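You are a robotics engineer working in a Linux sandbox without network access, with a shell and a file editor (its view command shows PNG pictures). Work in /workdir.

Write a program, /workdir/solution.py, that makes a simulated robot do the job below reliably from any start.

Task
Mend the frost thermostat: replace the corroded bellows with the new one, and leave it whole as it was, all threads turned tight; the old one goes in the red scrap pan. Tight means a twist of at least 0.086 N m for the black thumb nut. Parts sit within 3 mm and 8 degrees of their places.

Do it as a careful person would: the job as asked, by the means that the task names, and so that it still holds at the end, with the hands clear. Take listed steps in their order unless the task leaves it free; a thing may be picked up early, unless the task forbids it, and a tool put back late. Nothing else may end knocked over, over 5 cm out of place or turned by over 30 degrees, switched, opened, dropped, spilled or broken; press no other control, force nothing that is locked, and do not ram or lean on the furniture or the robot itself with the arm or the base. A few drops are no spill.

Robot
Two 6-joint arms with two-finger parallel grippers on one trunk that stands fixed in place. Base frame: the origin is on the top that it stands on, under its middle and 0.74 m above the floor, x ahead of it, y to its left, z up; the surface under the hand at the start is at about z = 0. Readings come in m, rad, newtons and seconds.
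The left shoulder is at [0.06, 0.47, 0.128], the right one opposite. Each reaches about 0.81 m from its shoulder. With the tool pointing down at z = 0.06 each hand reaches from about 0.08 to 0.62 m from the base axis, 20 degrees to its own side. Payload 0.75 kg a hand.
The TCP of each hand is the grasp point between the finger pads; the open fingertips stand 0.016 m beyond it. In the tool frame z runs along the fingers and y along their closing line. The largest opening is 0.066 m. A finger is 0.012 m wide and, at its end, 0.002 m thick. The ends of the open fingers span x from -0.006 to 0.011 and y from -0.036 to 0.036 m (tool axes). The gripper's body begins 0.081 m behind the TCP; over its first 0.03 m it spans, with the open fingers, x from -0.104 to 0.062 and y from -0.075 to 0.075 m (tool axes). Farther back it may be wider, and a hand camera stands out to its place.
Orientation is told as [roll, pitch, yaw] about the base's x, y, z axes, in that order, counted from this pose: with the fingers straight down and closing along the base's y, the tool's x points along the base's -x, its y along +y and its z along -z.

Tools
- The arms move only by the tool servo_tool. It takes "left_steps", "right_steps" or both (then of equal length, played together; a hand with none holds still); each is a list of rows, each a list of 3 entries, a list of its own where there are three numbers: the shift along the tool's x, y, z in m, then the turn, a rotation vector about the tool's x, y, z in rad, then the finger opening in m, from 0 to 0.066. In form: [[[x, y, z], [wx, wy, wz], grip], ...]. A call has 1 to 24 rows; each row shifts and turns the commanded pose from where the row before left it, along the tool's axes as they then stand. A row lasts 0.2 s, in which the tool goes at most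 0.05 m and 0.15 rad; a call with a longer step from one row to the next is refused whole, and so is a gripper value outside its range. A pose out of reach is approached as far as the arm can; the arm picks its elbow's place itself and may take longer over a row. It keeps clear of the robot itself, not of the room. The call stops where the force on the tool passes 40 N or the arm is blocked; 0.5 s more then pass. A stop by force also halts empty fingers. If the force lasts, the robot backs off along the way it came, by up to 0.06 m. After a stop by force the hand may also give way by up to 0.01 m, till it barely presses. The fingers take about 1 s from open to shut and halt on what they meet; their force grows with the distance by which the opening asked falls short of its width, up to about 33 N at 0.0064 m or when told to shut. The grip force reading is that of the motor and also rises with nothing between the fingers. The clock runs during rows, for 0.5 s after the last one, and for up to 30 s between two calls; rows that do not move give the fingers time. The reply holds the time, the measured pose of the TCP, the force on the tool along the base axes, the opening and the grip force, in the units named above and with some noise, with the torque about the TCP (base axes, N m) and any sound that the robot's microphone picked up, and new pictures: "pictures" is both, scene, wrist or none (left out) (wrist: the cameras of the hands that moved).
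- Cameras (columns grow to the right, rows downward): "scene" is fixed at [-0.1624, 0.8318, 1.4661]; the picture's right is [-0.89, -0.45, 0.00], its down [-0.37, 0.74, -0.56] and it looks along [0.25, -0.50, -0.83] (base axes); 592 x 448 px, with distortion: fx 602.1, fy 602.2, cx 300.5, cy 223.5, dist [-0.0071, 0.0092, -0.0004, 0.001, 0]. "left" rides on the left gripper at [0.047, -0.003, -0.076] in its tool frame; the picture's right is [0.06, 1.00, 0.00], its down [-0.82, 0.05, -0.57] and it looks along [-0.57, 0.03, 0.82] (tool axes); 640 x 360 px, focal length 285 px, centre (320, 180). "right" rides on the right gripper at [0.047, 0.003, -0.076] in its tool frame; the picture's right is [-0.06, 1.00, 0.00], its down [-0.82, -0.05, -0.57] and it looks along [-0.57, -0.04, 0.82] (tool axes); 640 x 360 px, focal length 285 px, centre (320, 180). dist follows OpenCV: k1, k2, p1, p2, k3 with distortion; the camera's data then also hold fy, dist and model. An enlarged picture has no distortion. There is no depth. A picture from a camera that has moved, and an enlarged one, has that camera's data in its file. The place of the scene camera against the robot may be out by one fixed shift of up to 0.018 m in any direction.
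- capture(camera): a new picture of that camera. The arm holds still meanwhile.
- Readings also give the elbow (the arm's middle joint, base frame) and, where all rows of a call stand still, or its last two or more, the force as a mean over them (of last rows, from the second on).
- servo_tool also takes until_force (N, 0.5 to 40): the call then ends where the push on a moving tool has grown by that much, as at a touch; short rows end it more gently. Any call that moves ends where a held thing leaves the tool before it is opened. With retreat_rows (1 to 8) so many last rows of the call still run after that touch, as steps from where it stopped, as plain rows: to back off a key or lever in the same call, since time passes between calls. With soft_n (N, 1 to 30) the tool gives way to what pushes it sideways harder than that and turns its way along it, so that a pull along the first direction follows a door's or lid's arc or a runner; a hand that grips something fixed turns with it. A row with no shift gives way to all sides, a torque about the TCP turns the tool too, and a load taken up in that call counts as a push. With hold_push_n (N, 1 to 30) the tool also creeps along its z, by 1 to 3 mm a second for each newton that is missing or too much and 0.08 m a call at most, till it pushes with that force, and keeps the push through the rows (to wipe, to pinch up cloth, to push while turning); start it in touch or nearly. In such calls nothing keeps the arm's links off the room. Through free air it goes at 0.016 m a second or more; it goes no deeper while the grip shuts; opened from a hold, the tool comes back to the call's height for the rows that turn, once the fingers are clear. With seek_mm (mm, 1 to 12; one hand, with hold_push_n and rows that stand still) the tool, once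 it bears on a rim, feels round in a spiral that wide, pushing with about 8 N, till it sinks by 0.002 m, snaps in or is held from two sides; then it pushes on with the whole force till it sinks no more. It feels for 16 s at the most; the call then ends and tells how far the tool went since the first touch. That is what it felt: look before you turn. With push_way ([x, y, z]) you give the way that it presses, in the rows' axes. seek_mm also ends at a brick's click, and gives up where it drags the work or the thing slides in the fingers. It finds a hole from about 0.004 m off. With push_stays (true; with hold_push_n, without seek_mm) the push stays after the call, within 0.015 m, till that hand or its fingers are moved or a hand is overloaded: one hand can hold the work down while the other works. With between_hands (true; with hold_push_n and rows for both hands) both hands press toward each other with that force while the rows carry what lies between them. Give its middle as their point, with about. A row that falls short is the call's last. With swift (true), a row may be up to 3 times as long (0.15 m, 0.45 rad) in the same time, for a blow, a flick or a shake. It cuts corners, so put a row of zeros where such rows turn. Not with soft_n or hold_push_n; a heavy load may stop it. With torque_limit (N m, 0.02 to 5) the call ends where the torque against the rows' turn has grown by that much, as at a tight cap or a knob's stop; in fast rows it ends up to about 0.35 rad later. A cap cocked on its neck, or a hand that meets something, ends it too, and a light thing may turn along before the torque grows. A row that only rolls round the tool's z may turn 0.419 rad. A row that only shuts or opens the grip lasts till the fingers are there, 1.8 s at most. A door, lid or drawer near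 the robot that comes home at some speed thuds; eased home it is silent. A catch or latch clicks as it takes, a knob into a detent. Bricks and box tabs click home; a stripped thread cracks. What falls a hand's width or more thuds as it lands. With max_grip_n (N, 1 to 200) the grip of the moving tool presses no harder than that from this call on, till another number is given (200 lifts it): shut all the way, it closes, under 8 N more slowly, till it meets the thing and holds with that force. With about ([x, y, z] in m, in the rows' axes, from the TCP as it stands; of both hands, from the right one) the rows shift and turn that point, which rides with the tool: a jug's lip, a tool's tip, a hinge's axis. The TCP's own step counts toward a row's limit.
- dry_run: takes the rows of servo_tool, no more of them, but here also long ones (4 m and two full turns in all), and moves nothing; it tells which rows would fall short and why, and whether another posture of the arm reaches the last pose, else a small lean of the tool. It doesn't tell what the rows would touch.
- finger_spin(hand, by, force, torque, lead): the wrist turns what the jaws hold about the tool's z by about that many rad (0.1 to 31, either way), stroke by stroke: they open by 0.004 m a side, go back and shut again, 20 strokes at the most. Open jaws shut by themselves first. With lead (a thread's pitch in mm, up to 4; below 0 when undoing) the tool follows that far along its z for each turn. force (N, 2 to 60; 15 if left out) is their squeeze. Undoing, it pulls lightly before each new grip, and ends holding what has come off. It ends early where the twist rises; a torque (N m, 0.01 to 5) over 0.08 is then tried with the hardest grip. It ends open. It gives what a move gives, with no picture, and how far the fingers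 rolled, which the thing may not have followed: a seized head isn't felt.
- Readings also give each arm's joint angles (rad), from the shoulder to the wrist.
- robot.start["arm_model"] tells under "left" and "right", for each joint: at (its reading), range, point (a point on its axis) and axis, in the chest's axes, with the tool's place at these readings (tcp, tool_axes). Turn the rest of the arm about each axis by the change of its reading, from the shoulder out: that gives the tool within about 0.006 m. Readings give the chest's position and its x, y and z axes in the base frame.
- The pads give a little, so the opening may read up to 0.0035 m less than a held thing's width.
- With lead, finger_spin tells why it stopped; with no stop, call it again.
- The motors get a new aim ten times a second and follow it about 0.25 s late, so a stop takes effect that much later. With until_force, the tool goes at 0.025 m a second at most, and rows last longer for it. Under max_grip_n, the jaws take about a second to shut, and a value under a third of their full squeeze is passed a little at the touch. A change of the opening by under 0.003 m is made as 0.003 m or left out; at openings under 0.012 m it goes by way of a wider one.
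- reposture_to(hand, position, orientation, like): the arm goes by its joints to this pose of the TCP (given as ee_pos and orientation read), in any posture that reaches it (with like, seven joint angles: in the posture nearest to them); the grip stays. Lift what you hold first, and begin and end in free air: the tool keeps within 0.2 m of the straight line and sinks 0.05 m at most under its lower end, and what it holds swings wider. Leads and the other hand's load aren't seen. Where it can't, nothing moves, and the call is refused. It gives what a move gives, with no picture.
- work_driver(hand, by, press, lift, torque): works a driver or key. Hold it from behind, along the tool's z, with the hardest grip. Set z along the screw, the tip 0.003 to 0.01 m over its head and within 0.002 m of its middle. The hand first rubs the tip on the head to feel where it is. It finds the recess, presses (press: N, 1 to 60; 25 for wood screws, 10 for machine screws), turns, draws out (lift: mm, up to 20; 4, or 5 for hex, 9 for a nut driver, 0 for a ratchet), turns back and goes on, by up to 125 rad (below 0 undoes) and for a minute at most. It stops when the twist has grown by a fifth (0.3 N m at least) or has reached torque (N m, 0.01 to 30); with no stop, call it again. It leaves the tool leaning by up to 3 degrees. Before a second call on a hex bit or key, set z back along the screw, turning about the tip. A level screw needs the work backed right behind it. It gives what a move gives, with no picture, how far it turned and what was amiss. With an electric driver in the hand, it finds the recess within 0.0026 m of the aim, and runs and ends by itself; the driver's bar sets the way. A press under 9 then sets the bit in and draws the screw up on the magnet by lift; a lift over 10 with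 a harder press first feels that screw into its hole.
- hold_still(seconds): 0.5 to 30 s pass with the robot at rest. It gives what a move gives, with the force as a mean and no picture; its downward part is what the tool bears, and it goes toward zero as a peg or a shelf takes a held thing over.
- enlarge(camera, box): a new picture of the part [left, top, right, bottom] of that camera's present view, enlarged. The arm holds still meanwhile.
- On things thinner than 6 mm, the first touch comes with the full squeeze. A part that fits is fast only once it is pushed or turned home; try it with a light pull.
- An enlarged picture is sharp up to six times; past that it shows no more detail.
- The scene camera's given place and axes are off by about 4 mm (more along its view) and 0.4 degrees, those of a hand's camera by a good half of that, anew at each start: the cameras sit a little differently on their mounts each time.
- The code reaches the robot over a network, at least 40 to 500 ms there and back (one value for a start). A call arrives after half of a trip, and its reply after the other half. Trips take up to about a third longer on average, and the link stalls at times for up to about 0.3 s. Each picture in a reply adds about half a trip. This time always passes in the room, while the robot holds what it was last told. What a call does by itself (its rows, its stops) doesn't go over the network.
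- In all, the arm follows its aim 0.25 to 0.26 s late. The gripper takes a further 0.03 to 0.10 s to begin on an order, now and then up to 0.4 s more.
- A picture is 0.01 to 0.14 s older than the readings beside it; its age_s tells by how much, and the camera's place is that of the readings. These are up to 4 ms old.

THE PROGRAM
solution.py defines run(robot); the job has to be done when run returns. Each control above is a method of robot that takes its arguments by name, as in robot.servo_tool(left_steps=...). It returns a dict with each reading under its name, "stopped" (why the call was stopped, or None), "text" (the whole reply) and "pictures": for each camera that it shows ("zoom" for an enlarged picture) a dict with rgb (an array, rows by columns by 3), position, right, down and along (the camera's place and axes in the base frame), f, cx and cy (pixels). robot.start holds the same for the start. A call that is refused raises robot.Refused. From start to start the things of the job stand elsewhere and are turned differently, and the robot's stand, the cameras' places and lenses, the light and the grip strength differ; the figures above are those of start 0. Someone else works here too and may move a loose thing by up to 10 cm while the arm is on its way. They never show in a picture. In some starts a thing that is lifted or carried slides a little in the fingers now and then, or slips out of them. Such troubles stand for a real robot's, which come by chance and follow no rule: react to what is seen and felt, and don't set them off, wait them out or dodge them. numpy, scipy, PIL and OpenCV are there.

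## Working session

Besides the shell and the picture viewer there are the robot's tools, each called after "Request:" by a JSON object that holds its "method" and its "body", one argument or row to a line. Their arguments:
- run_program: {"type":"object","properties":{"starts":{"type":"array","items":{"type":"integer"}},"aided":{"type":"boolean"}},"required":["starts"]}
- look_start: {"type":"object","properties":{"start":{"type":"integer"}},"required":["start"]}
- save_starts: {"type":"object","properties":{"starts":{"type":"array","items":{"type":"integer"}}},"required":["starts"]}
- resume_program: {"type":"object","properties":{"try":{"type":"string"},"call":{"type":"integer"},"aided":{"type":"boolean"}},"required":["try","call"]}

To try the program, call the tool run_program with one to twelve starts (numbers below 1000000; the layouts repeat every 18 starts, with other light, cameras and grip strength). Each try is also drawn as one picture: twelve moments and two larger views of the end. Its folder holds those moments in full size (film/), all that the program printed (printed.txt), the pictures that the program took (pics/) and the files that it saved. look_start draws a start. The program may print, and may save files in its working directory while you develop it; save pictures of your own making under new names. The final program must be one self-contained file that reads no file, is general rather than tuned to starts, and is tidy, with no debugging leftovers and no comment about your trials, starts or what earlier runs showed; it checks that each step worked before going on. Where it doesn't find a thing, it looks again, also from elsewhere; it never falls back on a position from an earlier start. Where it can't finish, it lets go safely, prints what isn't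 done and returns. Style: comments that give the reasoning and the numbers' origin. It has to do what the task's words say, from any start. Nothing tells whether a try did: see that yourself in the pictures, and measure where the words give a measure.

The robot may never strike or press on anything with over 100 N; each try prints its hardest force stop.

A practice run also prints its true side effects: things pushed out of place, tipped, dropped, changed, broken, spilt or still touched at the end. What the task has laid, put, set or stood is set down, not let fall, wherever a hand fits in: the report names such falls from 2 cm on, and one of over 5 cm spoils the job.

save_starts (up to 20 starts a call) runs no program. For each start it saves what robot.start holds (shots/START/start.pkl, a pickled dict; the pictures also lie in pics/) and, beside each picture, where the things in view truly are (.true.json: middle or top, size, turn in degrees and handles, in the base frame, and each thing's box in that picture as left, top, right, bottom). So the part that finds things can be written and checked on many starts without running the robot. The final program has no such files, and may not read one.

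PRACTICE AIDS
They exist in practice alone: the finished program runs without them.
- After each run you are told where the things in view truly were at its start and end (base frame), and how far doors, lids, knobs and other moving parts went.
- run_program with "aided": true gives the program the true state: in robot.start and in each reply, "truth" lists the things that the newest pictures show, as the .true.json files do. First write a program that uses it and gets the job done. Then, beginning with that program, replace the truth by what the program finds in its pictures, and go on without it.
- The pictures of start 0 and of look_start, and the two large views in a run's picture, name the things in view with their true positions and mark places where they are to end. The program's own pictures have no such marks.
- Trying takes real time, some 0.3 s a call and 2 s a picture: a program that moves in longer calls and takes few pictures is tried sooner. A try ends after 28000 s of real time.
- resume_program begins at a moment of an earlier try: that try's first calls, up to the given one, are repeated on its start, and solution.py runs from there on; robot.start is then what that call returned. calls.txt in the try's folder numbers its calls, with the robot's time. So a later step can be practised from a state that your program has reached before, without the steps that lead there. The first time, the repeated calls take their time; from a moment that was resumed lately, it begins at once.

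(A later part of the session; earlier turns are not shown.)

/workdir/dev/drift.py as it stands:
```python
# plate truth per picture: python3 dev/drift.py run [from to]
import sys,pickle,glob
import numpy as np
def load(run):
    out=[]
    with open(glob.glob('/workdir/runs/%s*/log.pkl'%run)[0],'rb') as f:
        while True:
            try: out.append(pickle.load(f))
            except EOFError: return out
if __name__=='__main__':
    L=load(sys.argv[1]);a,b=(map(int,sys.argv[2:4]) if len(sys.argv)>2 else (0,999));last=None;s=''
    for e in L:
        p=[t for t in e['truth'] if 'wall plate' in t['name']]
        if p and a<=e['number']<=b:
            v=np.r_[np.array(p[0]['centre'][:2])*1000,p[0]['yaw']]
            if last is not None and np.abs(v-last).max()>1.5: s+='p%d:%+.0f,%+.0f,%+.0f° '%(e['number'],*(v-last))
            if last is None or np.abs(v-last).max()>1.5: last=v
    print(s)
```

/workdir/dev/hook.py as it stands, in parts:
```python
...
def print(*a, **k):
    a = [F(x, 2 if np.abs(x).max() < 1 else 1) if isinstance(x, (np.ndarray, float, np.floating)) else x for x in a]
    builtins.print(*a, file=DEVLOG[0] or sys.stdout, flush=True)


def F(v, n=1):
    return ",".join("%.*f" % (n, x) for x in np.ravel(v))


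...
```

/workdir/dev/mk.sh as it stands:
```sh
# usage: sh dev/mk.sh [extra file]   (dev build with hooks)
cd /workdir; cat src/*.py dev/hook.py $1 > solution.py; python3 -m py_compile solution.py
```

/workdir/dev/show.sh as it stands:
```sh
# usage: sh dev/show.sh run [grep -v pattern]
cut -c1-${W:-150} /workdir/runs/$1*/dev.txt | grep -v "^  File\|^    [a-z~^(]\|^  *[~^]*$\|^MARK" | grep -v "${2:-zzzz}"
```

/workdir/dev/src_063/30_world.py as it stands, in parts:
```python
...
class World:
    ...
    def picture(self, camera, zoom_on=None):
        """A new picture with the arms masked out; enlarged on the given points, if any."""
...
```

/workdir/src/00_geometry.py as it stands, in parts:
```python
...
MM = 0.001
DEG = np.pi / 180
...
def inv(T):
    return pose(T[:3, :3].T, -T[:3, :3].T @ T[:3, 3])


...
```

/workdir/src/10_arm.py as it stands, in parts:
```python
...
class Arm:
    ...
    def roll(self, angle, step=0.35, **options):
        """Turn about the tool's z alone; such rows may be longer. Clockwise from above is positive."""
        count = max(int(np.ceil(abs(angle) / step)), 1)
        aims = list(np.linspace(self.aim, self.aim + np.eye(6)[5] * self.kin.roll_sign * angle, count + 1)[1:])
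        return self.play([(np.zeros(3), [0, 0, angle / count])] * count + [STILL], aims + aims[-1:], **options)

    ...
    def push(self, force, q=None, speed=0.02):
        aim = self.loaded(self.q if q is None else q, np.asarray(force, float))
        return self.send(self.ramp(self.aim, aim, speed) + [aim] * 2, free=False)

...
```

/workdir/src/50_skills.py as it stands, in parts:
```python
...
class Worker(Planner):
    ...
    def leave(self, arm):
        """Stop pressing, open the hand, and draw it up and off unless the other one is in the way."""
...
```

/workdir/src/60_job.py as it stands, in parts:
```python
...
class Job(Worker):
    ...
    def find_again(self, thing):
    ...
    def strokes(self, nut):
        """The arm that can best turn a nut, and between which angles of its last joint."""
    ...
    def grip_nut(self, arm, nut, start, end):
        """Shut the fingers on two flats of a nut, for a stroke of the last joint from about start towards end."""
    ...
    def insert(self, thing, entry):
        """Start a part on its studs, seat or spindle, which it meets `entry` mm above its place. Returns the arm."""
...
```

Request:
{"method": "run_program", "body": {
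  "starts": [306,307,309,311,312,319,321,322,323,317],
  "aided": true
}}

```text
start 306: the program ran to its end; ended at 1635 s after 752 calls; force stops 0; side effects: none; picture: runs/064_start306/film.png
truly, at the start (base frame, m): thermostat wall plate middle [0.13, 0.006, 0.025], turned -73.0 degrees; new bellows middle [0.194, 0.198, 0.015], turned -117.0 degrees; vented cover middle [0.13, 0.006, 0.034], turned -73.0 degrees; temperature knob middle [0.132, -0.002, 0.067], turned -73.0 degrees; red scrap pan top [0.18, -0.158, 0.004], turned 83.0 degrees; scrap pan middle [0.18, -0.158, 0.015], turned 83.0 degrees; spares tray middle [0.194, 0.198, 0.012], turned -117.0 degrees; leaflet middle [0.571, 0.02, 0.133], turned -109.0 degrees
truly, at the end (base frame, m): thermostat wall plate middle [0.133, 0.005, 0.025], turned -73.0 degrees; new bellows middle [0.136, -0.002, 0.022], turned -98.0 degrees; vented cover middle [0.133, 0.005, 0.034], turned -73.0 degrees; temperature knob middle [0.135, -0.003, 0.067], turned -72.0 degrees; corroded bellows middle [0.18, -0.161, 0.015], turned -126.0 degrees; red scrap pan top [0.18, -0.158, 0.004], turned 83.0 degrees; spares tray middle [0.194, 0.198, 0.012], turned -117.0 degrees; scrap pan middle [0.18, -0.158, 0.015], turned 83.0 degrees
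troubles 0 ['The thermostat is mended.']

start 307: the program ran to its end; ended at 1507 s after 751 calls; force stops 0; side effects: none; picture: runs/064_start307/film.png
truly, at the start (base frame, m): thermostat wall plate middle [0.259, -0.13, 0.025], turned -57.0 degrees; new bellows middle [0.159, 0.094, 0.015], turned -69.0 degrees; vented cover middle [0.259, -0.13, 0.034], turned -57.0 degrees; temperature knob middle [0.263, -0.136, 0.067], turned -57.0 degrees; red scrap pan top [0.29, -0.32, 0.004], turned -90.0 degrees; scrap pan middle [0.29, -0.32, 0.015], turned -90.0 degrees
truly, at the end (base frame, m): thermostat wall plate middle [0.25, -0.138, 0.025], turned -56.0 degrees; switch bridge middle [0.254, -0.144, 0.05], turned -56.0 degrees; black thumb nut middle [0.276, -0.176, 0.046], turned -60.0 degrees; vented cover middle [0.25, -0.138, 0.034], turned -56.0 degrees; temperature knob middle [0.254, -0.145, 0.067], turned -54.0 degrees; corroded bellows middle [0.29, -0.323, 0.015], turned -119.0 degrees; red scrap pan top [0.29, -0.32, 0.004], turned -90.0 degrees; scrap pan middle [0.29, -0.32, 0.015], turned -90.0 degrees; spares tray middle [0.159, 0.094, 0.012], turned -69.0 degrees
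troubles 2 ['The thermostat is mended.']

start 309: the program ran to its end; ended at 581 s after 319 calls; force stops 0; side effects: none; picture: runs/064_start309/film.png
truly, at the start (base frame, m): thermostat wall plate middle [0.317, 0.005, 0.025], turned -64.0 degrees; new bellows middle [0.353, 0.205, 0.015], turned -57.0 degrees; vented cover middle [0.317, 0.005, 0.034], turned -64.0 degrees; temperature knob middle [0.321, -0.002, 0.067], turned -64.0 degrees; red scrap pan top [0.29, -0.32, 0.004], turned -90.0 degrees; spares tray middle [0.353, 0.205, 0.012], turned -57.0 degrees; leaflet middle [0.643, 0.056, 0.133], turned -91.0 degrees; scrap pan middle [0.29, -0.32, 0.015], turned -90.0 degrees
truly, at the end (base frame, m): thermostat wall plate middle [0.273, 0.017, 0.025], turned -158.0 degrees; new bellows middle [0.353, 0.205, 0.015], turned -57.0 degrees; switch bridge middle [0.265, 0.014, 0.05], turned -158.0 degrees; black thumb nut middle [0.301, 0.029, 0.046], turned 158.0 degrees; black thumb nut middle [0.23, 0.0, 0.046], turned -158.0 degrees; vented cover middle [0.246, -0.1, 0.024], turned -69.0 degrees; temperature knob middle [0.382, 0.113, 0.01], turned 173.0 degrees; corroded bellows middle [0.265, 0.014, 0.022], turned -158.0 degrees; red scrap pan top [0.29, -0.32, 0.004], turned -90.0 degrees; scrap pan middle [0.29, -0.32, 0.015], turned -90.0 degrees; spares tray middle [0.353, 0.205, 0.012], turned -57.0 degrees
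troubles 8 ['Stopped because the thermostat is not where it was. Not done: undo one nut; undo the other nut; take off the bridge; put the old bellows in the pan; clear the plate; seat the new bellows; put the bridge back; screw on one nut; screw on the other nut; check the inside; put the cover back; put the knob back; leave the thermostat where it stood.']

start 311: the program ran to its end; ended at 1339 s after 716 calls; force stops 0; side effects: none; picture: runs/064_start311/film.png
truly, at the start (base frame, m): thermostat wall plate middle [0.334, -0.006, 0.025], turned -96.0 degrees; new bellows middle [0.274, 0.172, 0.015], turned -91.0 degrees; vented cover middle [0.334, -0.006, 0.034], turned -96.0 degrees; temperature knob middle [0.334, -0.014, 0.067], turned -96.0 degrees; red scrap pan top [0.29, -0.27, 0.004], turned -90.0 degrees; spares tray middle [0.274, 0.172, 0.012], turned -91.0 degrees; scrap pan middle [0.29, -0.27, 0.015], turned -90.0 degrees; leaflet middle [0.633, 0.096, 0.133], turned -93.0 degrees
truly, at the end (base frame, m): thermostat wall plate middle [0.336, -0.012, 0.025], turned -100.0 degrees; new bellows middle [0.335, -0.02, 0.022], turned -102.0 degrees; switch bridge middle [0.335, -0.02, 0.05], turned -100.0 degrees; black thumb nut middle [0.341, 0.017, 0.046], turned -166.0 degrees; vented cover middle [0.336, -0.012, 0.034], turned -100.0 degrees; temperature knob middle [0.335, -0.02, 0.067], turned -98.0 degrees; corroded bellows middle [0.289, -0.267, 0.015], turned -122.0 degrees; red scrap pan top [0.29, -0.27, 0.004], turned -90.0 degrees; scrap pan middle [0.29, -0.27, 0.015], turned -90.0 degrees; spares tray middle [0.274, 0.172, 0.012], turned -91.0 degrees
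troubles 1 ['The thermostat is mended.']

start 312: the program ran to its end; ended at 1348 s after 702 calls; force stops 0; side effects: none; picture: runs/064_start312/film.png
truly, at the start (base frame, m): thermostat wall plate middle [0.177, -0.027, 0.025], turned 50.0 degrees; new bellows middle [0.116, -0.241, 0.015], turned 99.0 degrees; vented cover middle [0.177, -0.027, 0.034], turned 50.0 degrees; temperature knob middle [0.182, -0.021, 0.067], turned 50.0 degrees; red scrap pan top [0.06, 0.27, 0.004], turned 90.0 degrees; spares tray middle [0.116, -0.241, 0.012], turned 99.0 degrees; scrap pan middle [0.06, 0.27, 0.015], turned 90.0 degrees
truly, at the end (base frame, m): thermostat wall plate middle [0.171, -0.021, 0.025], turned 52.0 degrees; new bellows middle [0.176, -0.015, 0.022], turned 60.0 degrees; switch bridge middle [0.177, -0.014, 0.05], turned 51.0 degrees; black thumb nut middle [0.152, -0.044, 0.046], turned 4.0 degrees; black thumb nut middle [0.2, 0.015, 0.046], turned 1.0 degrees; vented cover middle [0.171, -0.021, 0.034], turned 51.0 degrees; temperature knob middle [0.176, -0.015, 0.067], turned 51.0 degrees; corroded bellows middle [0.065, 0.271, 0.015], turned 57.0 degrees; red scrap pan top [0.06, 0.27, 0.004], turned 90.0 degrees; spares tray middle [0.116, -0.241, 0.012], turned 99.0 degrees; scrap pan middle [0.06, 0.27, 0.015], turned 90.0 degrees
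troubles 1 ['The thermostat is mended.']

start 319: the program ran to its end; ended at 1531 s after 724 calls; force stops 0; side effects: none; picture: runs/064_start319/film.png
truly, at the start (base frame, m): thermostat wall plate middle [0.26, -0.099, 0.025], turned -76.0 degrees; new bellows middle [0.159, 0.18, 0.015], turned -76.0 degrees; vented cover middle [0.26, -0.099, 0.034], turned -76.0 degrees; temperature knob middle [0.262, -0.107, 0.067], turned -76.0 degrees; red scrap pan top [0.24, -0.32, 0.004], turned -90.0 degrees; leaflet middle [0.477, -0.041, 0.133], turned -85.0 degrees; scrap pan middle [0.24, -0.32, 0.015], turned -90.0 degrees; spares tray middle [0.159, 0.18, 0.012], turned -76.0 degrees
truly, at the end (base frame, m): thermostat wall plate middle [0.257, -0.101, 0.025], turned -76.0 degrees; new bellows middle [0.259, -0.108, 0.022], turned -152.0 degrees; switch bridge middle [0.259, -0.109, 0.05], turned -76.0 degrees; black thumb nut middle [0.25, -0.072, 0.046], turned -158.0 degrees; black thumb nut middle [0.268, -0.145, 0.046], turned -50.0 degrees; vented cover middle [0.257, -0.101, 0.034], turned -76.0 degrees; temperature knob middle [0.259, -0.109, 0.067], turned -74.0 degrees; corroded bellows middle [0.24, -0.319, 0.015], turned -89.0 degrees; red scrap pan top [0.24, -0.32, 0.004], turned -90.0 degrees; scrap pan middle [0.24, -0.32, 0.015], turned -90.0 degrees; spares tray middle [0.159, 0.18, 0.012], turned -76.0 degrees
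troubles 1 ['The thermostat is mended.']

start 321: the program ran to its end; ended at 1871 s after 902 calls; force stops 0; side effects: none; picture: runs/064_start321/film.png
truly, at the start (base frame, m): thermostat wall plate middle [0.244, -0.035, 0.025], turned -137.0 degrees; new bellows middle [0.19, 0.2, 0.015], turned -105.0 degrees; vented cover middle [0.244, -0.035, 0.034], turned -137.0 degrees; temperature knob middle [0.238, -0.041, 0.067], turned -137.0 degrees; red scrap pan top [0.29, -0.32, 0.004], turned -90.0 degrees; spares tray middle [0.19, 0.2, 0.012], turned -105.0 degrees; scrap pan middle [0.29, -0.32, 0.015], turned -90.0 degrees; leaflet middle [0.58, -0.111, 0.133], turned -85.0 degrees
truly, at the end (base frame, m): thermostat wall plate middle [0.254, -0.06, 0.025], turned -138.0 degrees; switch bridge middle [0.248, -0.064, 0.05], turned -138.0 degrees; vented cover middle [0.254, -0.059, 0.034], turned -138.0 degrees; temperature knob middle [0.248, -0.065, 0.067], turned -138.0 degrees; corroded bellows middle [0.288, -0.318, 0.015], turned -150.0 degrees; red scrap pan top [0.29, -0.32, 0.004], turned -90.0 degrees; scrap pan middle [0.29, -0.32, 0.015], turned -90.0 degrees; spares tray middle [0.19, 0.2, 0.012], turned -105.0 degrees
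troubles 4 ['The thermostat is mended.']

start 322: the program ran to its end; ended at 1699 s after 767 calls; force stops 1, the hardest at 40 N; side effects: none; picture: runs/064_start322/film.png
truly, at the start (base frame, m): thermostat wall plate middle [0.289, -0.1, 0.025], turned -85.0 degrees; new bellows middle [0.422, 0.217, 0.015], turned -54.0 degrees; vented cover middle [0.289, -0.1, 0.034], turned -85.0 degrees; temperature knob middle [0.289, -0.108, 0.067], turned -85.0 degrees; red scrap pan top [0.29, -0.32, 0.004], turned -90.0 degrees; spares tray middle [0.422, 0.217, 0.012], turned -54.0 degrees; scrap pan middle [0.29, -0.32, 0.015], turned -90.0 degrees; leaflet middle [0.589, -0.123, 0.133], turned -109.0 degrees
truly, at the end (base frame, m): thermostat wall plate middle [0.283, -0.105, 0.025], turned -93.0 degrees; new bellows middle [0.283, -0.113, 0.022], turned -25.0 degrees; switch bridge middle [0.283, -0.113, 0.05], turned -94.0 degrees; black thumb nut middle [0.285, -0.075, 0.046], turned -85.0 degrees; black thumb nut middle [0.281, -0.15, 0.046], turned -90.0 degrees; vented cover middle [0.283, -0.105, 0.034], turned -93.0 degrees; temperature knob middle [0.274, -0.114, 0.075], turned -99.0 degrees; corroded bellows middle [0.288, -0.319, 0.015], turned -119.0 degrees; red scrap pan top [0.29, -0.32, 0.004], turned -90.0 degrees; scrap pan middle [0.29, -0.32, 0.015], turned -90.0 degrees; spares tray middle [0.422, 0.217, 0.012], turned -54.0 degrees
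troubles 8 ['Stopped because the thermostat is not where it was. Not done: put the knob back; leave the thermostat where it stood.']

start 323: the program ran to its end; ended at 1437 s after 750 calls; force stops 0; side effects: none; picture: runs/064_start323/film.png
truly, at the start (base frame, m): new bellows middle [0.019, -0.232, 0.015], turned 104.0 degrees; vented cover middle [0.137, -0.024, 0.034], turned 168.0 degrees; temperature knob middle [0.129, -0.022, 0.067], turned 168.0 degrees; red scrap pan top [0.06, 0.17, 0.004], turned 90.0 degrees; scrap pan middle [0.06, 0.17, 0.015], turned 90.0 degrees; spares tray middle [0.019, -0.232, 0.012], turned 104.0 degrees
truly, at the end (base frame, m): thermostat wall plate middle [0.138, -0.022, 0.025], turned 168.0 degrees; new bellows middle [0.131, -0.021, 0.022], turned -2.0 degrees; vented cover middle [0.138, -0.022, 0.034], turned 168.0 degrees; temperature knob middle [0.131, -0.021, 0.067], turned 167.0 degrees; corroded bellows middle [0.062, 0.17, 0.015], turned 150.0 degrees; red scrap pan top [0.06, 0.17, 0.004], turned 90.0 degrees; spares tray middle [0.019, -0.232, 0.012], turned 104.0 degrees; scrap pan middle [0.06, 0.17, 0.015], turned 90.0 degrees
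troubles 0 ['The thermostat is mended.']

start 317: the program ran to its end; ended at 1442 s after 679 calls; force stops 0; side effects: none; picture: runs/064_start317/film.png
truly, at the start (base frame, m): thermostat wall plate middle [0.303, -0.076, 0.025], turned -116.0 degrees; new bellows middle [0.255, 0.163, 0.015], turned -92.0 degrees; vented cover middle [0.303, -0.076, 0.034], turned -116.0 degrees; temperature knob middle [0.299, -0.083, 0.067], turned -116.0 degrees; red scrap pan top [0.29, -0.37, 0.004], turned -90.0 degrees; spares tray middle [0.255, 0.163, 0.012], turned -92.0 degrees; leaflet middle [0.551, -0.139, 0.133], turned -103.0 degrees; scrap pan middle [0.29, -0.37, 0.015], turned -90.0 degrees
truly, at the end (base frame, m): thermostat wall plate middle [0.3, -0.077, 0.025], turned -120.0 degrees; new bellows middle [0.296, -0.084, 0.022], turned -60.0 degrees; switch bridge middle [0.297, -0.084, 0.05], turned -120.0 degrees; black thumb nut middle [0.315, -0.051, 0.046], turned -108.0 degrees; black thumb nut middle [0.277, -0.117, 0.046], turned -112.0 degrees; vented cover middle [0.3, -0.077, 0.034], turned -120.0 degrees; temperature knob middle [0.296, -0.084, 0.067], turned -119.0 degrees; corroded bellows middle [0.289, -0.37, 0.015], turned -149.0 degrees; red scrap pan top [0.29, -0.37, 0.004], turned -90.0 degrees; scrap pan middle [0.29, -0.37, 0.015], turned -90.0 degrees; spares tray middle [0.255, 0.163, 0.012], turned -92.0 degrees
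troubles 0 ['The thermostat is mended.']
```

```bash
cd /workdir; W=170 sh dev/show.sh 064_start309 "rank" | sed -n '25,135p'; python3 dev/drift.py 064_start309
```

```text
  p10 c25 l tray 0.95 n=220 d=-2.1,-0.9,-0.1 0.3 e -6,0,-0 0
  p12 c27 l bellow 0.96 n=220 d=0.2,-0.1,-0.7 0.1 e -3,1,1 57
STEP 2 take off the knob real 85
  p13 c30 r thermo 0.99 n=282 d=-0.6,-0.2,0.4 0.1 e -1,1,0 0
   hover -2.7,-1.8,6.0 0.28,0.33,-0.43 -0.1,-1.1,-0.3,0.1,0.4,-0.2
  p14 c32 r thermo 0.99 n=281 d=0.2,-0.2,0.1 0.0 e -1,1,0 0
   hover 0.4,3.1,6.0 0.86,-0.76,-0.29 0.1,-1.3,-0.5,0.2,-0.0,-0.1
  p15 c34 r thermo 0.99 n=290 d=-0.1,-0.5,-0.1 0.1 e -1,1,0 0
   hover 1.2,-1.1,1.2 0.24,-0.27,-0.05 0.0,-1.4,-0.1,0.2,-0.1,-0.3
   shut cover 0.0551
  p16 c42 l thermo 0.91 n=269 d=0.4,0.7,-0.2 0.2 e -2,0,0 0
   hover 1.6,1.0,10.3 -0.85,-0.26,0.08 -0.2,-1.4,-0.3,0.2,0.1,-0.3
  p17 c44 l thermo 0.93 n=259 d=-0.3,-0.1,-0.1 0.1 e -2,0,0 0
   hover 0.2,-1.3,4.6 -0.43,-0.11,0.06 -0.1,-1.5,-0.5,0.2,0.2,-0.2
   shut knob 0.0309
   pull 6 -1.4,0.3,-12.7 -0.3,0.4,15.8 -0.17 0.03 0.06
   pull 10 0.9,-4.6,-16.4 -2.4,-2.3,20.0 -0.01 0.03 0.06
   pull 14 3.7,-8.5,-17.9 -2.2,-0.8,25.9 0.03 0.03 0.06
   [57] servo_tool None | heard: pop
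   pull 18 1.2,-1.4,-6.0 5.6,8.2,32.0 29.9 0.03 0.06
  p18 c63 l knob 0.90 n=218 d=-2.0,-0.4,0.3 5.5 e -0,0,3 1
   dial 0 0.84 -0.17 1598
     lower -> -0.34,0.28,0.84 0.05,-0.00,-0.06 F -5.2,7.7,8.3
  p19 c67 l knob 0.95 n=205 d=0.1,-0.1,0.8 0.2 e -1,-1,0 1
   dial 0 0.86 -0.23 2090
STEP 3 take off the cover real 312
  p20 c72 r thermo 0.95 n=130 d=4.4,1.3,-0.1 1.0 e -1,2,0 0
   hover 3.7,-3.6,0.5 -0.08,0.10,0.82 -0.1,-1.7,-0.1,0.1,-0.3,-0.2
   shut cover 0.0551
  p21 c80 l thermo 0.97 n=85 d=0.8,-1.0,-0.2 0.2 e -1,0,0 0
   hover 7.6,3.7,4.7 -0.11,-0.67,0.60 0.2,-1.2,-0.1,-0.8,0.3,0.5
  p22 c82 l thermo 0.97 n=74 d=0.2,0.4,-0.2 0.0 e -1,0,0 0
   hover 1.2,-0.7,2.9 -0.58,0.44,-0.20 0.1,-1.4,-0.3,-0.1,-0.1,-0.4
   shut bridge 0.0047
   [91] servo_tool None | heard: pop
   pull 6 0.8,-0.3,-9.9 1.9,-3.8,14.8 3.6 0.06 0.00
  p23 c99 r cover 0.87 n=97 d=-0.8,0.0,-0.4 0.2 e -1,1,-1 0
  p23 c99 r thermo 0.83 n=175 d=-1.8,-2.7,-1.6 0.6 e 1,1,-0 0
     lower -> -1.8,1.2,1.1 0.40,0.53,0.20 F -0.4,-0.9,10.8
  p24 c103 r thermo 0.92 n=196 d=-0.3,-0.2,0.0 0.2 e 1,1,0 0
  p24 c103 r cover 0.98 n=127 d=0.1,-1.3,0.5 0.6 e 1,1,0 -1
STEP 4 undo one nut real 465
  p25 c106 l thermo 0.96 n=363 d=-0.9,-2.0,-0.1 0.2 e 1,1,-0 0
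   hover 1.3,3.9,8.6 -0.33,-0.43,0.09 -0.2,-1.3,-0.2,-0.3,0.1,-0.2
  p26 c108 l thermo 0.98 n=378 d=0.0,0.0,0.3 0.1 e 1,1,-0 0
   hover -1.1,-3.2,7.2 -0.85,-0.50,0.11 -0.0,-1.7,-0.4,-0.3,-0.0,0.1
  p27 c110 l thermo 0.98 n=368 d=-0.2,0.1,-0.0 0.1 e 1,1,-0 0
   hover -0.0,-0.1,3.0 -0.23,0.02,0.15 -0.1,-1.7,-0.5,-0.2,0.1,0.1
  p28 c113 l thermo 0.92 n=273 d=0.2,-0.2,0.0 0.3 e 1,1,-0 0
   hover -1.3,-1.2,0.2 -0.30,-0.10,-0.33 0.3,-1.8,-0.4,-0.2,-0.4,0.2
   shut thumb nut 0.0138
  p29 c123 l thermo FAIL 0.15 n=440 d=-0.0,-0.0,0.0 0.0 e -6,-5,-0 -17
  p29 c123 l thermo FAIL 0.22 n=334 d=-0.0,-0.0,0.0 0.0 e -6,-5,-0 -17
   TROUBLE the thermostat is not where it was
  p31 c128 l thermo 0.92 n=451 d=-0.4,-0.1,-0.6 0.2 e 0,1,-0 -0
  p32 c130 l thermo 0.97 n=362 d=0.2,0.7,0.4 0.1 e 1,1,-0 -0
   hover -0.7,-1.4,-1.8 0.18,0.22,-0.49 0.2,-1.5,-0.6,-0.1,0.2,-0.4
  p33 c133 l thermo 0.95 n=279 d=0.3,-0.7,0.2 0.2 e 0,1,-0 -0
   hover 2.0,2.0,-0.5 0.01,0.00,0.58 -0.1,-1.8,-0.1,-0.1,-0.5,0.1
   shut thumb nut 0.0148
   [142] servo_tool stopped in row 8 (left hand): the torque grew by the amount asked; the commanded pose is now the measured one | stopped in row 8 (left hand): the torq
  p34 c143 l thermo FAIL 0.19 n=199 d=0.0,0.0,0.0 0.0 e 2,-45,-0 -97
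  p34 c143 l thermo FAIL 0.09 n=188 d=0.0,0.0,0.0 0.0 e 2,-45,-0 -97
   TROUBLE the thermostat is not where it was
   [148] reposture_to None | 
   [150] reposture_to None | 
  p38 c154 s thermo 0.78 n=85 d=0.3,0.7,-0.1 0.4 e 5,-47,-0 -88
  p39 c156 l thermo FAIL 0.22 n=365 d=0.0,-0.0,0.0 0.0 e 5,-47,-0 -88
  p39 c156 l thermo FAIL 0.23 n=359 d=0.0,-0.0,0.0 0.0 e 5,-47,-0 -88
   TROUBLE the thermostat is not where it was
   [160] reposture_to None | 
  p42 c163 r thermo 0.91 n=743 d=-0.3,-0.2,0.4 0.1 e 0,3,0 0
  p43 c166 l thermo 0.96 n=290 d=-1.6,-0.8,0.0 0.3 e -0,2,0 0
   hover -6.0,-2.7,9.7 -0.56,-0.35,0.01 -0.1,-1.5,0.1,-0.0,0.2,-0.0
  p44 c168 l thermo 0.97 n=305 d=-0.1,-0.1,0.1 0.1 e -0,2,0 0
   hover 0.7,-2.0,6.6 -1.0,-0.5,0.2 -0.1,-1.8,-0.0,0.0,0.1,-0.0
  p45 c170 l thermo 0.97 n=319 d=-0.1,-0.1,-0.0 0.1 e 0,2,0 0
   hover 0.7,-0.3,2.1 -0.29,-0.25,-0.18 -0.1,-1.9,0.1,-0.1,0.0,-0.2
  p46 c173 l thermo 0.97 n=430 d=0.2,-0.2,-0.7 0.1 e 0,2,0 0
   hover 0.3,-3.1,0.3 -0.23,0.10,0.38 0.2,-1.4,-1.2,0.0,0.5,0.3
   shut thumb nut 0.0148
   [180] servo_tool stopped in row 2 (left hand): the torque grew by the amount asked; the commanded pose is now the measured one | stopped in row 2 (left hand): the torq
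  p47 c181 l thermo FAIL 0.15 n=382 d=-0.0,0.0,-0.0 0.0 e -5,8,0 16
  p47 c181 l thermo 0.91 n=272 d=-1.0,-7.7,-0.5 15.7 e 1,2,0 1
   stroke 0.54 -3.4,6.9,-1.8 -0.23,-0.08,0.05 -0.2,0.1,20.0 0.0140 strayed 2.1,-6.6 -15.7
  p48 c185 l thermo FAIL 0.27 n=315 d=0.0,0.0,0.0 0.0 e 2,5,0 3
  p48 c185 l thermo 0.93 n=303 d=-2.5,-2.1,0.2 2.4 e 1,2,0 0
   shut thumb nut 0.0140
  p49 c193 l thermo 0.95 n=235 d=0.3,5.8,-0.2 8.6 e 1,2,0 1
   stroke 0.63 2.2,-6.2,20.5 -0.09,-0.18,-0.23 -1.1,0.1,17.0 0.0146 strayed 0.1,-8.2 8.6
  p50 c197 l thermo 0.92 n=404 d=-0.7,-0.7,-0.1 0.3 e 1,2,0 1
   shut thumb nut 0.0146
   [204] servo_tool stopped in row 6 (left hand): the torque grew by the amount asked; the commanded pose is now the measured one | stopped in row 6 (left hand): the torq
  p51 c205 l thermo FAIL 0.12 n=279 d=0.0,-0.0,-0.0 0.0 e 28,-11,0 -52
  p51 c205 l thermo FAIL 0.13 n=273 d=0.0,-0.0,-0.0 0.0 e 28,-11,0 -52
   TROUBLE the thermostat is not where it was
   [210] reposture_to None | 
  p57 c218 l thermo 0.83 n=346 d=0.6,0.2,0.2 0.1 e 1,2,0 0
  p58 c220 l thermo 0.97 n=452 d=0.3,0.5,0.0 0.3 e 1,3,0 0
   hover 2.0,0.5,-1.9 0.02,0.09,0.36 -0.1,-1.2,-0.7,0.1,0.3,0.1
  p59 c223 l thermo 0.95 n=385 d=-0.3,0.4,0.1 0.1 e 0,2,0 0
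   hover -1.3,-0.3,0.5 0.01,0.02,-0.15 0.1,-1.3,-0.3,-0.2,0.5,0.2
   shut thumb nut 0.0148
   [230] servo_tool stopped in row 4 (left hand): the torque grew by the amount asked; the commanded pose is now the measured one | stopped in row 4 (left hand): the torq
  p60 c231 l thermo FAIL 0.42 n=392 d=-0.0,-0.0,-0.0 0.0 e 8,2,0 -14
  p60 c231 l thermo FAIL 0.45 n=394 d=-0.0,-0.0,-0.0 0.0 e 8,2,0 -14
   TROUBLE the thermostat is not where it was
  p62 c236 l thermo 0.95 n=649 d=-0.6,0.1,-0.5 0.2 e 0,3,-0 -0
   [237] reposture_to None | 
   [239] reposture_to None | 
  p63 c241 l thermo 0.95 n=362 d=-0.1,-0.2,0.3 0.2 e 1,3,-0 -0
p18:+3,-4,+1° p23:-3,+1,+0° p29:+7,+6,+17° p30:+0,-6,+0° p34:-2,+46,+97° p47:+6,-6,-16° p48:-1,-3,-2° p49:-3,+5,+8° p51:-27,+12,+53° p60:-8,+0,+14° p65:-18,-19,+57° p72:+3,+7,-13° p73:+2,-2,-1° p74:-5,-11,+21° p80:+2,-14,-329° 
```

```bash
cd /workdir && cat > dev/nutlog.py <<'E'
# python3 dev/nutlog.py run a b : plate pose and nuts' yaw/height against the plate for each picture
import sys; sys.path.insert(0,'/workdir/dev')
import numpy as np
from drift import load
L=load(sys.argv[1]);a,b=int(sys.argv[2]),int(sys.argv[3])
for e in L:
    if a<=e['number']<=b:
        p=[t for t in e['truth'] if 'wall plate' in t['name']]
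        if not p: continue
        p=p[0];y=np.radians(p['yaw']);s=''
        for t in e['truth']:
            if 'nut' in t['name']:
                d=(np.array(t['centre'])-p['centre'])*1000;x=d[0]*np.cos(y)+d[1]*np.sin(y)
                s+=' | x%.0f z%.1f yaw %.0f'%(x,t['centre'][2]*1000,(t['yaw']-p['yaw']+180)%360-180)
        k=0 if e['camera']=='left' else 1; n=e['state']['nodes'][k]
        print(e['number'],e['call'],'plate',np.round(np.array(p['centre'])*1000,0),p['yaw'],p.get('tilt'),s,' roll %.0f w %.4f'%(np.degrees(n['q'][5]),n['width']),'turns',np.round(e['state']['turns'],2))
E
python3 dev/nutlog.py 064_start309 27 82; W=170 sh dev/show.sh 064_start309 "rank\|hover\|  p[0-9]" | sed -n '45,90p'
```

```text
27 110 plate [317.   2.  25.] -63.0 0  | x-30 z46.0 yaw 0 | x46 z46.0 yaw 0  roll 22 w 0.0296 turns [0. 0.]
28 113 plate [317.   2.  25.] -63.0 0  | x-30 z46.0 yaw 0 | x46 z46.0 yaw 0  roll -158 w 0.0296 turns [0. 0.]
29 123 plate [324.   8.  24.] -46.0 0  | x-30 z46.0 yaw -63 | x46 z46.0 yaw -1  roll -114 w 0.0138 turns [0.12 0.  ]
30 127 plate [324.   2.  25.] -46.0 0  | x-30 z46.0 yaw -62 | x46 z46.0 yaw 0  roll -113 w 0.0289 turns [0.12 0.  ]
31 128 plate [324.   2.  25.] -46.0 0  | x-30 z46.0 yaw -62 | x46 z46.0 yaw 0  roll -113 w 0.0289 turns [0.12 0.  ]
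32 130 plate [324.   2.  25.] -46.0 0  | x-30 z46.0 yaw -62 | x46 z46.0 yaw 0  roll 39 w 0.0289 turns [0.12 0.  ]
33 133 plate [324.   2.  25.] -46.0 0  | x-30 z46.0 yaw -62 | x46 z46.0 yaw 0  roll -142 w 0.0289 turns [0.12 0.  ]
34 143 plate [322.  48.  25.] 51.0 0  | x-29 z46.0 yaw -61 | x46 z46.0 yaw 0  roll -15 w 0.0138 turns [0.48 0.  ]
35 147 plate [323.  48.  25.] 51.0 0  | x-30 z46.0 yaw -62 | x46 z46.0 yaw 0  roll -15 w 0.0289 turns [0.48 0.  ]
36 152 plate [323.  48.  25.] 51.0 0  | x-30 z46.0 yaw -62 | x46 z46.0 yaw 0  roll 1 w 0.0658 turns [0.48 0.  ]
37 153 plate [323.  48.  25.] 51.0 0  | x-30 z46.0 yaw -62 | x46 z46.0 yaw 0  roll -40 w 0.0660 turns [0.48 0.  ]
38 154 plate [323.  48.  25.] 51.0 0  | x-30 z46.0 yaw -62 | x46 z46.0 yaw 0  roll -40 w 0.0660 turns [0.48 0.  ]
39 156 plate [323.  48.  25.] 51.0 0  | x-30 z46.0 yaw -62 | x46 z46.0 yaw 0  roll 48 w 0.0289 turns [0.48 0.  ]
40 158 plate [323.  48.  25.] 51.0 0  | x-30 z46.0 yaw -62 | x46 z46.0 yaw 0  roll 48 w 0.0289 turns [0.48 0.  ]
41 162 plate [323.  48.  25.] 51.0 0  | x-30 z46.0 yaw -62 | x46 z46.0 yaw 0  roll -1 w 0.0660 turns [0.48 0.  ]
42 163 plate [323.  48.  25.] 51.0 0  | x-30 z46.0 yaw -62 | x46 z46.0 yaw 0  roll -1 w 0.0660 turns [0.48 0.  ]
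43 166 plate [323.  48.  25.] 51.0 0  | x-30 z46.0 yaw -62 | x46 z46.0 yaw 0  roll 45 w 0.0289 turns [0.48 0.  ]
44 168 plate [323.  48.  25.] 51.0 0  | x-30 z46.0 yaw -62 | x46 z46.0 yaw 0  roll 46 w 0.0289 turns [0.48 0.  ]
45 170 plate [323.  48.  25.] 51.0 0  | x-30 z46.0 yaw -62 | x46 z46.0 yaw 0  roll 46 w 0.0289 turns [0.48 0.  ]
46 173 plate [323.  48.  25.] 51.0 0  | x-30 z46.0 yaw -62 | x46 z46.0 yaw 0  roll -135 w 0.0289 turns [0.48 0.  ]
47 181 plate [328.  42.  25.] 35.0 0  | x-29 z46.0 yaw -61 | x47 z46.0 yaw 0  roll -128 w 0.0140 turns [0.49 0.  ]
48 185 plate [327.  39.  25.] 33.0 0  | x-30 z46.0 yaw -62 | x46 z46.0 yaw 0  roll -128 w 0.0250 turns [0.54 0.  ]
49 193 plate [324.  44.  24.] 41.0 0  | x-30 z46.0 yaw -46 | x47 z46.0 yaw 0  roll -86 w 0.0146 turns [0.66 0.  ]
50 197 plate [324.  43.  25.] 41.0 0  | x-30 z46.0 yaw -46 | x47 z46.0 yaw 0  roll -131 w 0.0255 turns [0.63 0.  ]
51 205 plate [297.  56.  25.] 94.0 0  | x-30 z46.0 yaw -46 | x46 z46.0 yaw 0  roll -45 w 0.0140 turns [0.88 0.  ]
52 209 plate [297.  56.  25.] 94.0 0  | x-30 z46.0 yaw -46 | x46 z46.0 yaw 0  roll -46 w 0.0289 turns [0.88 0.  ]
53 212 plate [297.  56.  25.] 94.0 0  | x-30 z46.0 yaw -46 | x46 z46.0 yaw 0  roll -1 w 0.0658 turns [0.88 0.  ]
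54 213 plate [297.  56.  25.] 94.0 0  | x-30 z46.0 yaw -46 | x46 z46.0 yaw 0  roll -40 w 0.0660 turns [0.88 0.  ]
55 215 plate [297.  56.  25.] 94.0 0  | x-30 z46.0 yaw -46 | x46 z46.0 yaw 0  roll -10 w 0.0658 turns [0.88 0.  ]
56 217 plate [297.  56.  25.] 94.0 0  | x-30 z46.0 yaw -46 | x46 z46.0 yaw 0  roll -11 w 0.0658 turns [0.88 0.  ]
57 218 plate [297.  56.  25.] 94.0 0  | x-30 z46.0 yaw -46 | x46 z46.0 yaw 0  roll -11 w 0.0658 turns [0.88 0.  ]
58 220 plate [297.  56.  25.] 94.0 0  | x-30 z46.0 yaw -46 | x46 z46.0 yaw 0  roll 56 w 0.0289 turns [0.88 0.  ]
59 223 plate [297.  56.  25.] 94.0 0  | x-30 z46.0 yaw -46 | x46 z46.0 yaw 0  roll -123 w 0.0289 turns [0.88 0.  ]
60 231 plate [289.  56.  25.] 108.0 0  | x-30 z46.0 yaw -46 | x46 z46.0 yaw 0  roll -75 w 0.0138 turns [1.01 0.  ]
61 235 plate [289.  56.  25.] 108.0 0  | x-29 z46.0 yaw -46 | x46 z46.0 yaw -1  roll -76 w 0.0289 turns [1.01 0.  ]
62 236 plate [289.  56.  25.] 108.0 0  | x-29 z46.0 yaw -46 | x46 z46.0 yaw -1  roll -76 w 0.0289 turns [1.01 0.  ]
63 241 plate [289.  56.  25.] 108.0 0  | x-29 z46.0 yaw -46 | x46 z46.0 yaw -1  roll 24 w 0.0289 turns [1.01 0.  ]
64 244 plate [289.  56.  25.] 108.0 0  | x-29 z46.0 yaw -46 | x46 z46.0 yaw -1  roll -155 w 0.0289 turns [1.01 0.  ]
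65 254 plate [271.  37.  25.] 165.0 0  | x-30 z46.0 yaw -46 | x46 z46.0 yaw -1  roll -99 w 0.0146 turns [1.17 0.  ]
66 258 plate [272.  38.  25.] 165.0 0  | x-29 z46.0 yaw -46 | x47 z46.0 yaw -1  roll -100 w 0.0296 turns [1.17 0.  ]
67 259 plate [272.  38.  25.] 165.0 0  | x-29 z46.0 yaw -46 | x47 z46.0 yaw -1  roll -100 w 0.0296 turns [1.17 0.  ]
68 262 plate [272.  38.  25.] 165.0 0  | x-29 z46.0 yaw -46 | x47 z46.0 yaw -1  roll 37 w 0.0296 turns [1.17 0.  ]
69 264 plate [272.  38.  25.] 165.0 0  | x-29 z46.0 yaw -46 | x47 z46.0 yaw -1  roll 36 w 0.0296 turns [1.17 0.  ]
70 266 plate [272.  38.  25.] 165.0 0  | x-29 z46.0 yaw -46 | x47 z46.0 yaw -1  roll 37 w 0.0296 turns [1.17 0.  ]
71 269 plate [272.  38.  25.] 165.0 0  | x-29 z46.0 yaw -46 | x47 z46.0 yaw -1  roll -143 w 0.0296 turns [1.17 0.  ]
72 279 plate [274.  44.  25.] 152.0 0  | x-30 z46.0 yaw -45 | x46 z46.0 yaw 0  roll -136 w 0.0148 turns [1.19 0.  ]
73 283 plate [276.  42.  25.] 151.0 0  | x-30 z46.0 yaw -45 | x47 z46.0 yaw 0  roll -137 w 0.0247 turns [1.22 0.  ]
74 291 plate [271.  31.  24.] 172.0 0  | x-30 z46.0 yaw -45 | x46 z46.0 yaw 0  roll -94 w 0.0140 turns [1.34 0.  ]
75 295 plate [271.  31.  25.] 172.0 0  | x-30 z46.0 yaw -44 | x46 z46.0 yaw 0  roll -94 w 0.0291 turns [1.34 0.  ]
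76 296 plate [271.  31.  25.] 172.0 0  | x-30 z46.0 yaw -44 | x46 z46.0 yaw 0  roll -94 w 0.0291 turns [1.34 0.  ]
77 299 plate [271.  31.  25.] 172.0 0  | x-30 z46.0 yaw -44 | x46 z46.0 yaw 0  roll 18 w 0.0291 turns [1.34 0.  ]
78 301 plate [271.  31.  25.] 172.0 0  | x-30 z46.0 yaw -44 | x46 z46.0 yaw 0  roll 17 w 0.0291 turns [1.34 0.  ]
79 304 plate [271.  31.  25.] 172.0 0  | x-30 z46.0 yaw -44 | x46 z46.0 yaw 0  roll -162 w 0.0291 turns [1.34 0.  ]
80 313 plate [273.  17.  25.] -157.0 0  | x-30 z46.0 yaw -44 | x46 z46.0 yaw 0  roll -115 w 0.0138 turns [1.47 0.  ]
   [239] reposture_to None | 
   shut thumb nut 0.0146
   [253] servo_tool stopped in row 4 (left hand): the torque grew by the amount asked; the commanded pose is now the measured one | stopped in row 4 (left hand): the torq
   TROUBLE the thermostat is not where it was
   [260] reposture_to None | 
   shut thumb nut 0.0146
   [278] servo_tool stopped in row 3 (left hand): the torque grew by the amount asked; the commanded pose is now the measured one | stopped in row 3 (left hand): the torq
   stroke 1.22 -1.3,1.2,0.0 -0.06,0.19,0.05 1.3,0.1,18.6 0.0148 strayed -1.1,-0.4 -11.6
   shut thumb nut 0.0146
   TROUBLE the thermostat is not where it was
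   [297] reposture_to None | 
   shut thumb nut 0.0148
   [312] servo_tool stopped in row 4 (left hand): the torque grew by the amount asked; the commanded pose is now the measured one | stopped in row 4 (left hand): the torq
   TROUBLE the thermostat is not where it was
Stopped because the thermostat is not where it was. Not done: undo one nut; undo the other nut; take off the bridge; put the old bellows in the pan; clear the plate; seat
STEP 17 stand down real 953
   [317] reposture_to None | 
   truth [('plate', [273, 17, 25], -158.0, 0), ('bellows', [353, 205, 15], -57.0, 0), ('bridge', [265, 14, 50], -158.0, 0), ('nut', [301, 29, 46], 158.0, 0), ('nut', [230
END calls 319 pictures 80 real 971
```

```bash
cd /workdir && for d in runs/062_* runs/063_* runs/064_*; do echo -n "$(basename $d): "; awk '/^STEP [45] /{n=0; printf " ||"} /^STEP 6/{exit} /shut thumb/{w=$4} /stroke /{if(n<2){split($3,f,","); split($4,t,","); split($5,z,","); printf " [%s w%s F%s T%s z%s plate%s]", $2, substr(w,4), f[3], t[3], z[3], $NF}; n++} /TROUBLE/{printf " TR"}' $d/dev.txt; echo; done | cut -c1-230
```

```text
062_start200:  || [0.12 w138 F21.1 T-0.04 z20.2 plate0.18] [1.01 w141 F19.5 T-0.03 z20.4 plate0.17] || [0.12 w139 F23.5 T-0.05 z16.8 plate0.41] [1.01 w138 F17.5 T-0.07 z21.2 plate0.61] TR TR TR TR TR TR TR TR
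062_start202:  || [0.12 w139 F16.8 T-0.10 z19.8 plate0.77] [1.01 w139 F15.4 T-0.04 z20.2 plate0.29] || [0.12 w139 F17.0 T-0.08 z20.2 plate0.71] [0.97 w139 F8.7 T-0.11 z19.7 plate-0.04]
062_start204:  || [0.12 w137 F19.3 T-0.08 z18.9 plate0.22] [0.96 w137 F16.4 T-0.02 z19.4 plate0.26] || [0.12 w137 F18.1 T-0.05 z19.7 plate0.14] [1.03 w137 F12.9 T-0.02 z19.6 plate-0.01]
062_start205:  || [0.12 w139 F22.3 T-0.01 z19.3 plate0.03] [1.03 w139 F9.0 T-0.07 z19.4 plate0.41] || [0.12 w139 F19.9 T-0.03 z19.3 plate0.82] [1.01 w139 F15.0 T-0.01 z20.1 plate-0.36]
063_start206:  || [0.12 w139 F15.1 T-0.06 z19.8 plate0.43] [0.92 w139 F9.9 T-0.10 z20.0 plate0.48] || [0.12 w139 F22.8 T-0.03 z20.3 plate1.6] [0.95 w139 F6.5 T-0.05 z19.2 plate0.71]
063_start207:  || [0.12 w139 F22.3 T-0.03 z19.9 plate0.08] [1.03 w139 F13.9 T-0.01 z20.2 plate0.75] || [0.12 w139 F21.0 T0.01 z19.8 plate0.05] [1.02 w139 F10.2 T-0.02 z19.5 plate0.08]
063_start208:  || [0.12 w139 F16.9 T-0.01 z20.4 plate0.23] [1.02 w139 F11.9 T-0.01 z19.5 plate0.33] || [0.12 w139 F18.4 T0.00 z20.5 plate0.64] [0.97 w139 F8.2 T-0.06 z19.7 plate0.11]
063_start209:  || [0.12 w138 F22.0 T-0.09 z18.2 plate1.3] [0.99 w138 F12.8 T-0.02 z19.4 plate0.25] || [0.12 w139 F20.8 T-0.09 z20.4 plate0.12] [0.99 w139 F13.6 T-0.03 z19.4 plate0.03]
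063_start210:  || [0.12 w138 F17.0 T-0.06 z18.8 plate0.01] [1.02 w140 F9.7 T-0.06 z20.2 plate-0.26] || [0.12 w138 F18.8 T-0.04 z20.2 plate0.03] [1.02 w140 F13.5 T-0.04 z19.4 plate1.0]
063_start212:  || [0.12 w139 F21.9 T-0.04 z19.4 plate0.48] [0.91 w139 F11.1 T-0.06 z19.8 plate0.04] || [0.12 w139 F16.9 T-0.08 z20.4 plate0.21] [1.01 w139 F11.6 T0.02 z20.3 plate-0.14]
063_start215:  TR TR || [0.12 w138 F16.2 T-0.11 z19.3 plate0.08] [1.01 w138 F13.2 T-0.04 z20.0 plate0.12] || [0.12 w138 F19.4 T-0.04 z20.7 plate-0.26] [0.24 w138 F9.0 T-0.09 z19.3 plate-0.48] TR
063_start218:  TR || [0.12 w138 F21.2 T-0.03 z20.5 plate0.10] [1.01 w138 F10.7 T-0.06 z20.2 plate1.2] || [0.12 w138 F19.0 T-0.04 z19.2 plate-0.13] [1.01 w138 F14.5 T-0.08 z19.8 plate0.26]
064_start306:  || [0.12 w139 F21.7 T0.02 z19.6 plate0.47] [0.74 w140 F9.1 T-0.03 z20.5 plate-0.84] || [0.12 w139 F18.1 T-0.07 z20.6 plate1.6] [0.93 w139 F13.0 T0.01 z19.4 plate-0.15]
064_start307:  TR || [0.13 w139 F19.5 T0.00 z20.5 plate-0.39] [0.97 w139 F13.1 T-0.09 z18.2 plate1.1] || [0.13 w139 F18.0 T0.01 z19.3 plate-0.32] [0.94 w141 F16.9 T-0.08 z19.8 plate0.29]
064_start309:  || TR TR TR [0.54 w148 F-1.8 T0.05 z20.0 plate-15.7] [0.63 w140 F20.5 T-0.23 z17.0 plate8.6] TR TR TR TR TR
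064_start311:  || [0.12 w138 F18.4 T-0.06 z20.0 plate-0.31] [0.98 w138 F8.7 T-0.06 z19.7 plate0.11] || [0.13 w138 F18.9 T-0.03 z20.3 plate-0.69] [0.93 w138 F15.1 T0.00 z19.8 plate0.55]
064_start312:  || [0.12 w139 F19.8 T-0.07 z19.7 plate-0.22] [0.96 w138 F10.6 T-0.11 z19.5 plate-0.01] || [0.12 w139 F16.7 T-0.05 z20.4 plate0.76] [1.03 w139 F11.9 T0.00 z20.6 plate0.50]
064_start317:  || [0.12 w138 F15.2 T0.00 z19.9 plate0.31] [0.98 w138 F12.3 T-0.05 z19.8 plate0.08] || [0.13 w138 F19.1 T0.01 z20.3 plate-0.47] [0.98 w138 F10.6 T-0.08 z19.8 plate0.13]
064_start319:  TR || [0.12 w139 F20.5 T-0.05 z19.8 plate-0.09] [1.02 w139 F13.0 T-0.07 z19.3 plate-0.69] || [0.12 w139 F22.4 T-0.09 z20.6 plate-0.33] [1.01 w139 F13.0 T-0.12 z20.7 plate-0.37]
064_start321:  TR || [0.12 w139 F16.4 T-0.07 z19.5 plate0.29] [0.93 w139 F10.8 T-0.02 z19.6 plate-0.04] || [0.12 w139 F20.0 T-0.08 z20.1 plate2.5] [0.93 w139 F14.6 T-0.11 z19.9 plate0.04]
064_start322:  || [0.12 w139 F17.3 T-0.08 z19.7 plate-0.05] [0.92 w139 F17.9 T-0.11 z20.2 plate-0.31] || [0.13 w139 F19.1 T-0.06 z19.6 plate-0.38] [1.02 w139 F10.0 T-0.05 z19.8 plate-0.51]
064_start323:  || [0.12 w137 F20.2 T-0.04 z20.6 plate0.34] [1.01 w137 F10.5 T-0.12 z19.4 plate-0.32] || [0.12 w137 F20.4 T-0.09 z18.8 plate-0.18] [0.79 w140 F8.9 T-0.05 z19.8 plate1.4]
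```

```bash
cd /workdir && grep MARK runs/064_start309/dev.txt; cat > /tmp/x.py <<'E'
RESUME, FIRST, LAST = ("064_start309", 4), 4, 4


def rel(job):
    T = job.robot.truth
    p = [t for t in T if 'wall plate' in t['name']][0]
    return 'plate %s %s nuts %s' % (F(np.array(p['centre']) * 1000, 0), p['yaw'], [((t['yaw'] - p['yaw'] + 180) % 360 - 180, round(t['centre'][2] * 1000)) for t in T if 'nut' in t['name']])


def extra(job):
    for nut in job.nuts:
        arm, low, high = job.strokes(nut)
        job.grip_nut(arm, nut, high, low)
        job.picture(arm.camera); print("gripped", rel(job))
        arm.push([0, 0, -24])
        for k in range(14):
            arm.roll(-20 * DEG, step=5 * DEG)
            job.picture(arm.camera)
            print(k, "roll %.0f" % (arm.roll_angle / DEG), "F", arm.force, "T", arm.torque, "w %.4f" % arm.width, rel(job), (inv(nut.T) @ arm.T)[:3, 3] / MM)
        job.leave(arm)
        job.find_again(job.plate)
E
sh dev/mk.sh /tmp/x.py
```

```text
MARK 0 call 0 t 0
MARK 1 call 6 t 12.2
MARK 2 call 27 t 62.9
MARK 3 call 70 t 154.1
MARK 4 call 103 t 227.0
MARK 17 call 313 t 569.5
```

Request:
{"method": "resume_program", "body": {
  "try": "064_start309",
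  "call": 103,
  "aided": true
}}

```text
start 309: the program ran to its end; ended at 360 s after 106 calls; force stops 0; side effects: none; picture: runs/065_start309/film.png
truly, at the start (base frame, m): thermostat wall plate middle [0.317, 0.005, 0.025], turned -64.0 degrees; new bellows middle [0.353, 0.205, 0.015], turned -57.0 degrees; vented cover middle [0.317, 0.005, 0.034], turned -64.0 degrees; temperature knob middle [0.321, -0.002, 0.067], turned -64.0 degrees; red scrap pan top [0.29, -0.32, 0.004], turned -90.0 degrees; spares tray middle [0.353, 0.205, 0.012], turned -57.0 degrees; leaflet middle [0.643, 0.056, 0.133], turned -91.0 degrees; scrap pan middle [0.29, -0.32, 0.015], turned -90.0 degrees
truly, at the end (base frame, m): thermostat wall plate middle [0.318, 0.003, 0.025], turned -62.0 degrees; new bellows middle [0.353, 0.205, 0.015], turned -57.0 degrees; switch bridge middle [0.321, -0.003, 0.051], turned -62.0 degrees; black thumb nut middle [0.304, 0.03, 0.047], turned -144.0 degrees; black thumb nut middle [0.34, -0.038, 0.047], turned -144.0 degrees; vented cover middle [0.239, -0.043, 0.024], turned -61.0 degrees; temperature knob middle [0.388, 0.05, 0.01], turned -153.0 degrees; corroded bellows middle [0.322, -0.004, 0.022], turned -62.0 degrees; red scrap pan top [0.29, -0.32, 0.004], turned -90.0 degrees; spares tray middle [0.353, 0.205, 0.012], turned -57.0 degrees; scrap pan middle [0.29, -0.32, 0.015], turned -90.0 degrees; leaflet middle [0.643, 0.056, 0.133], turned -91.0 degrees
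```

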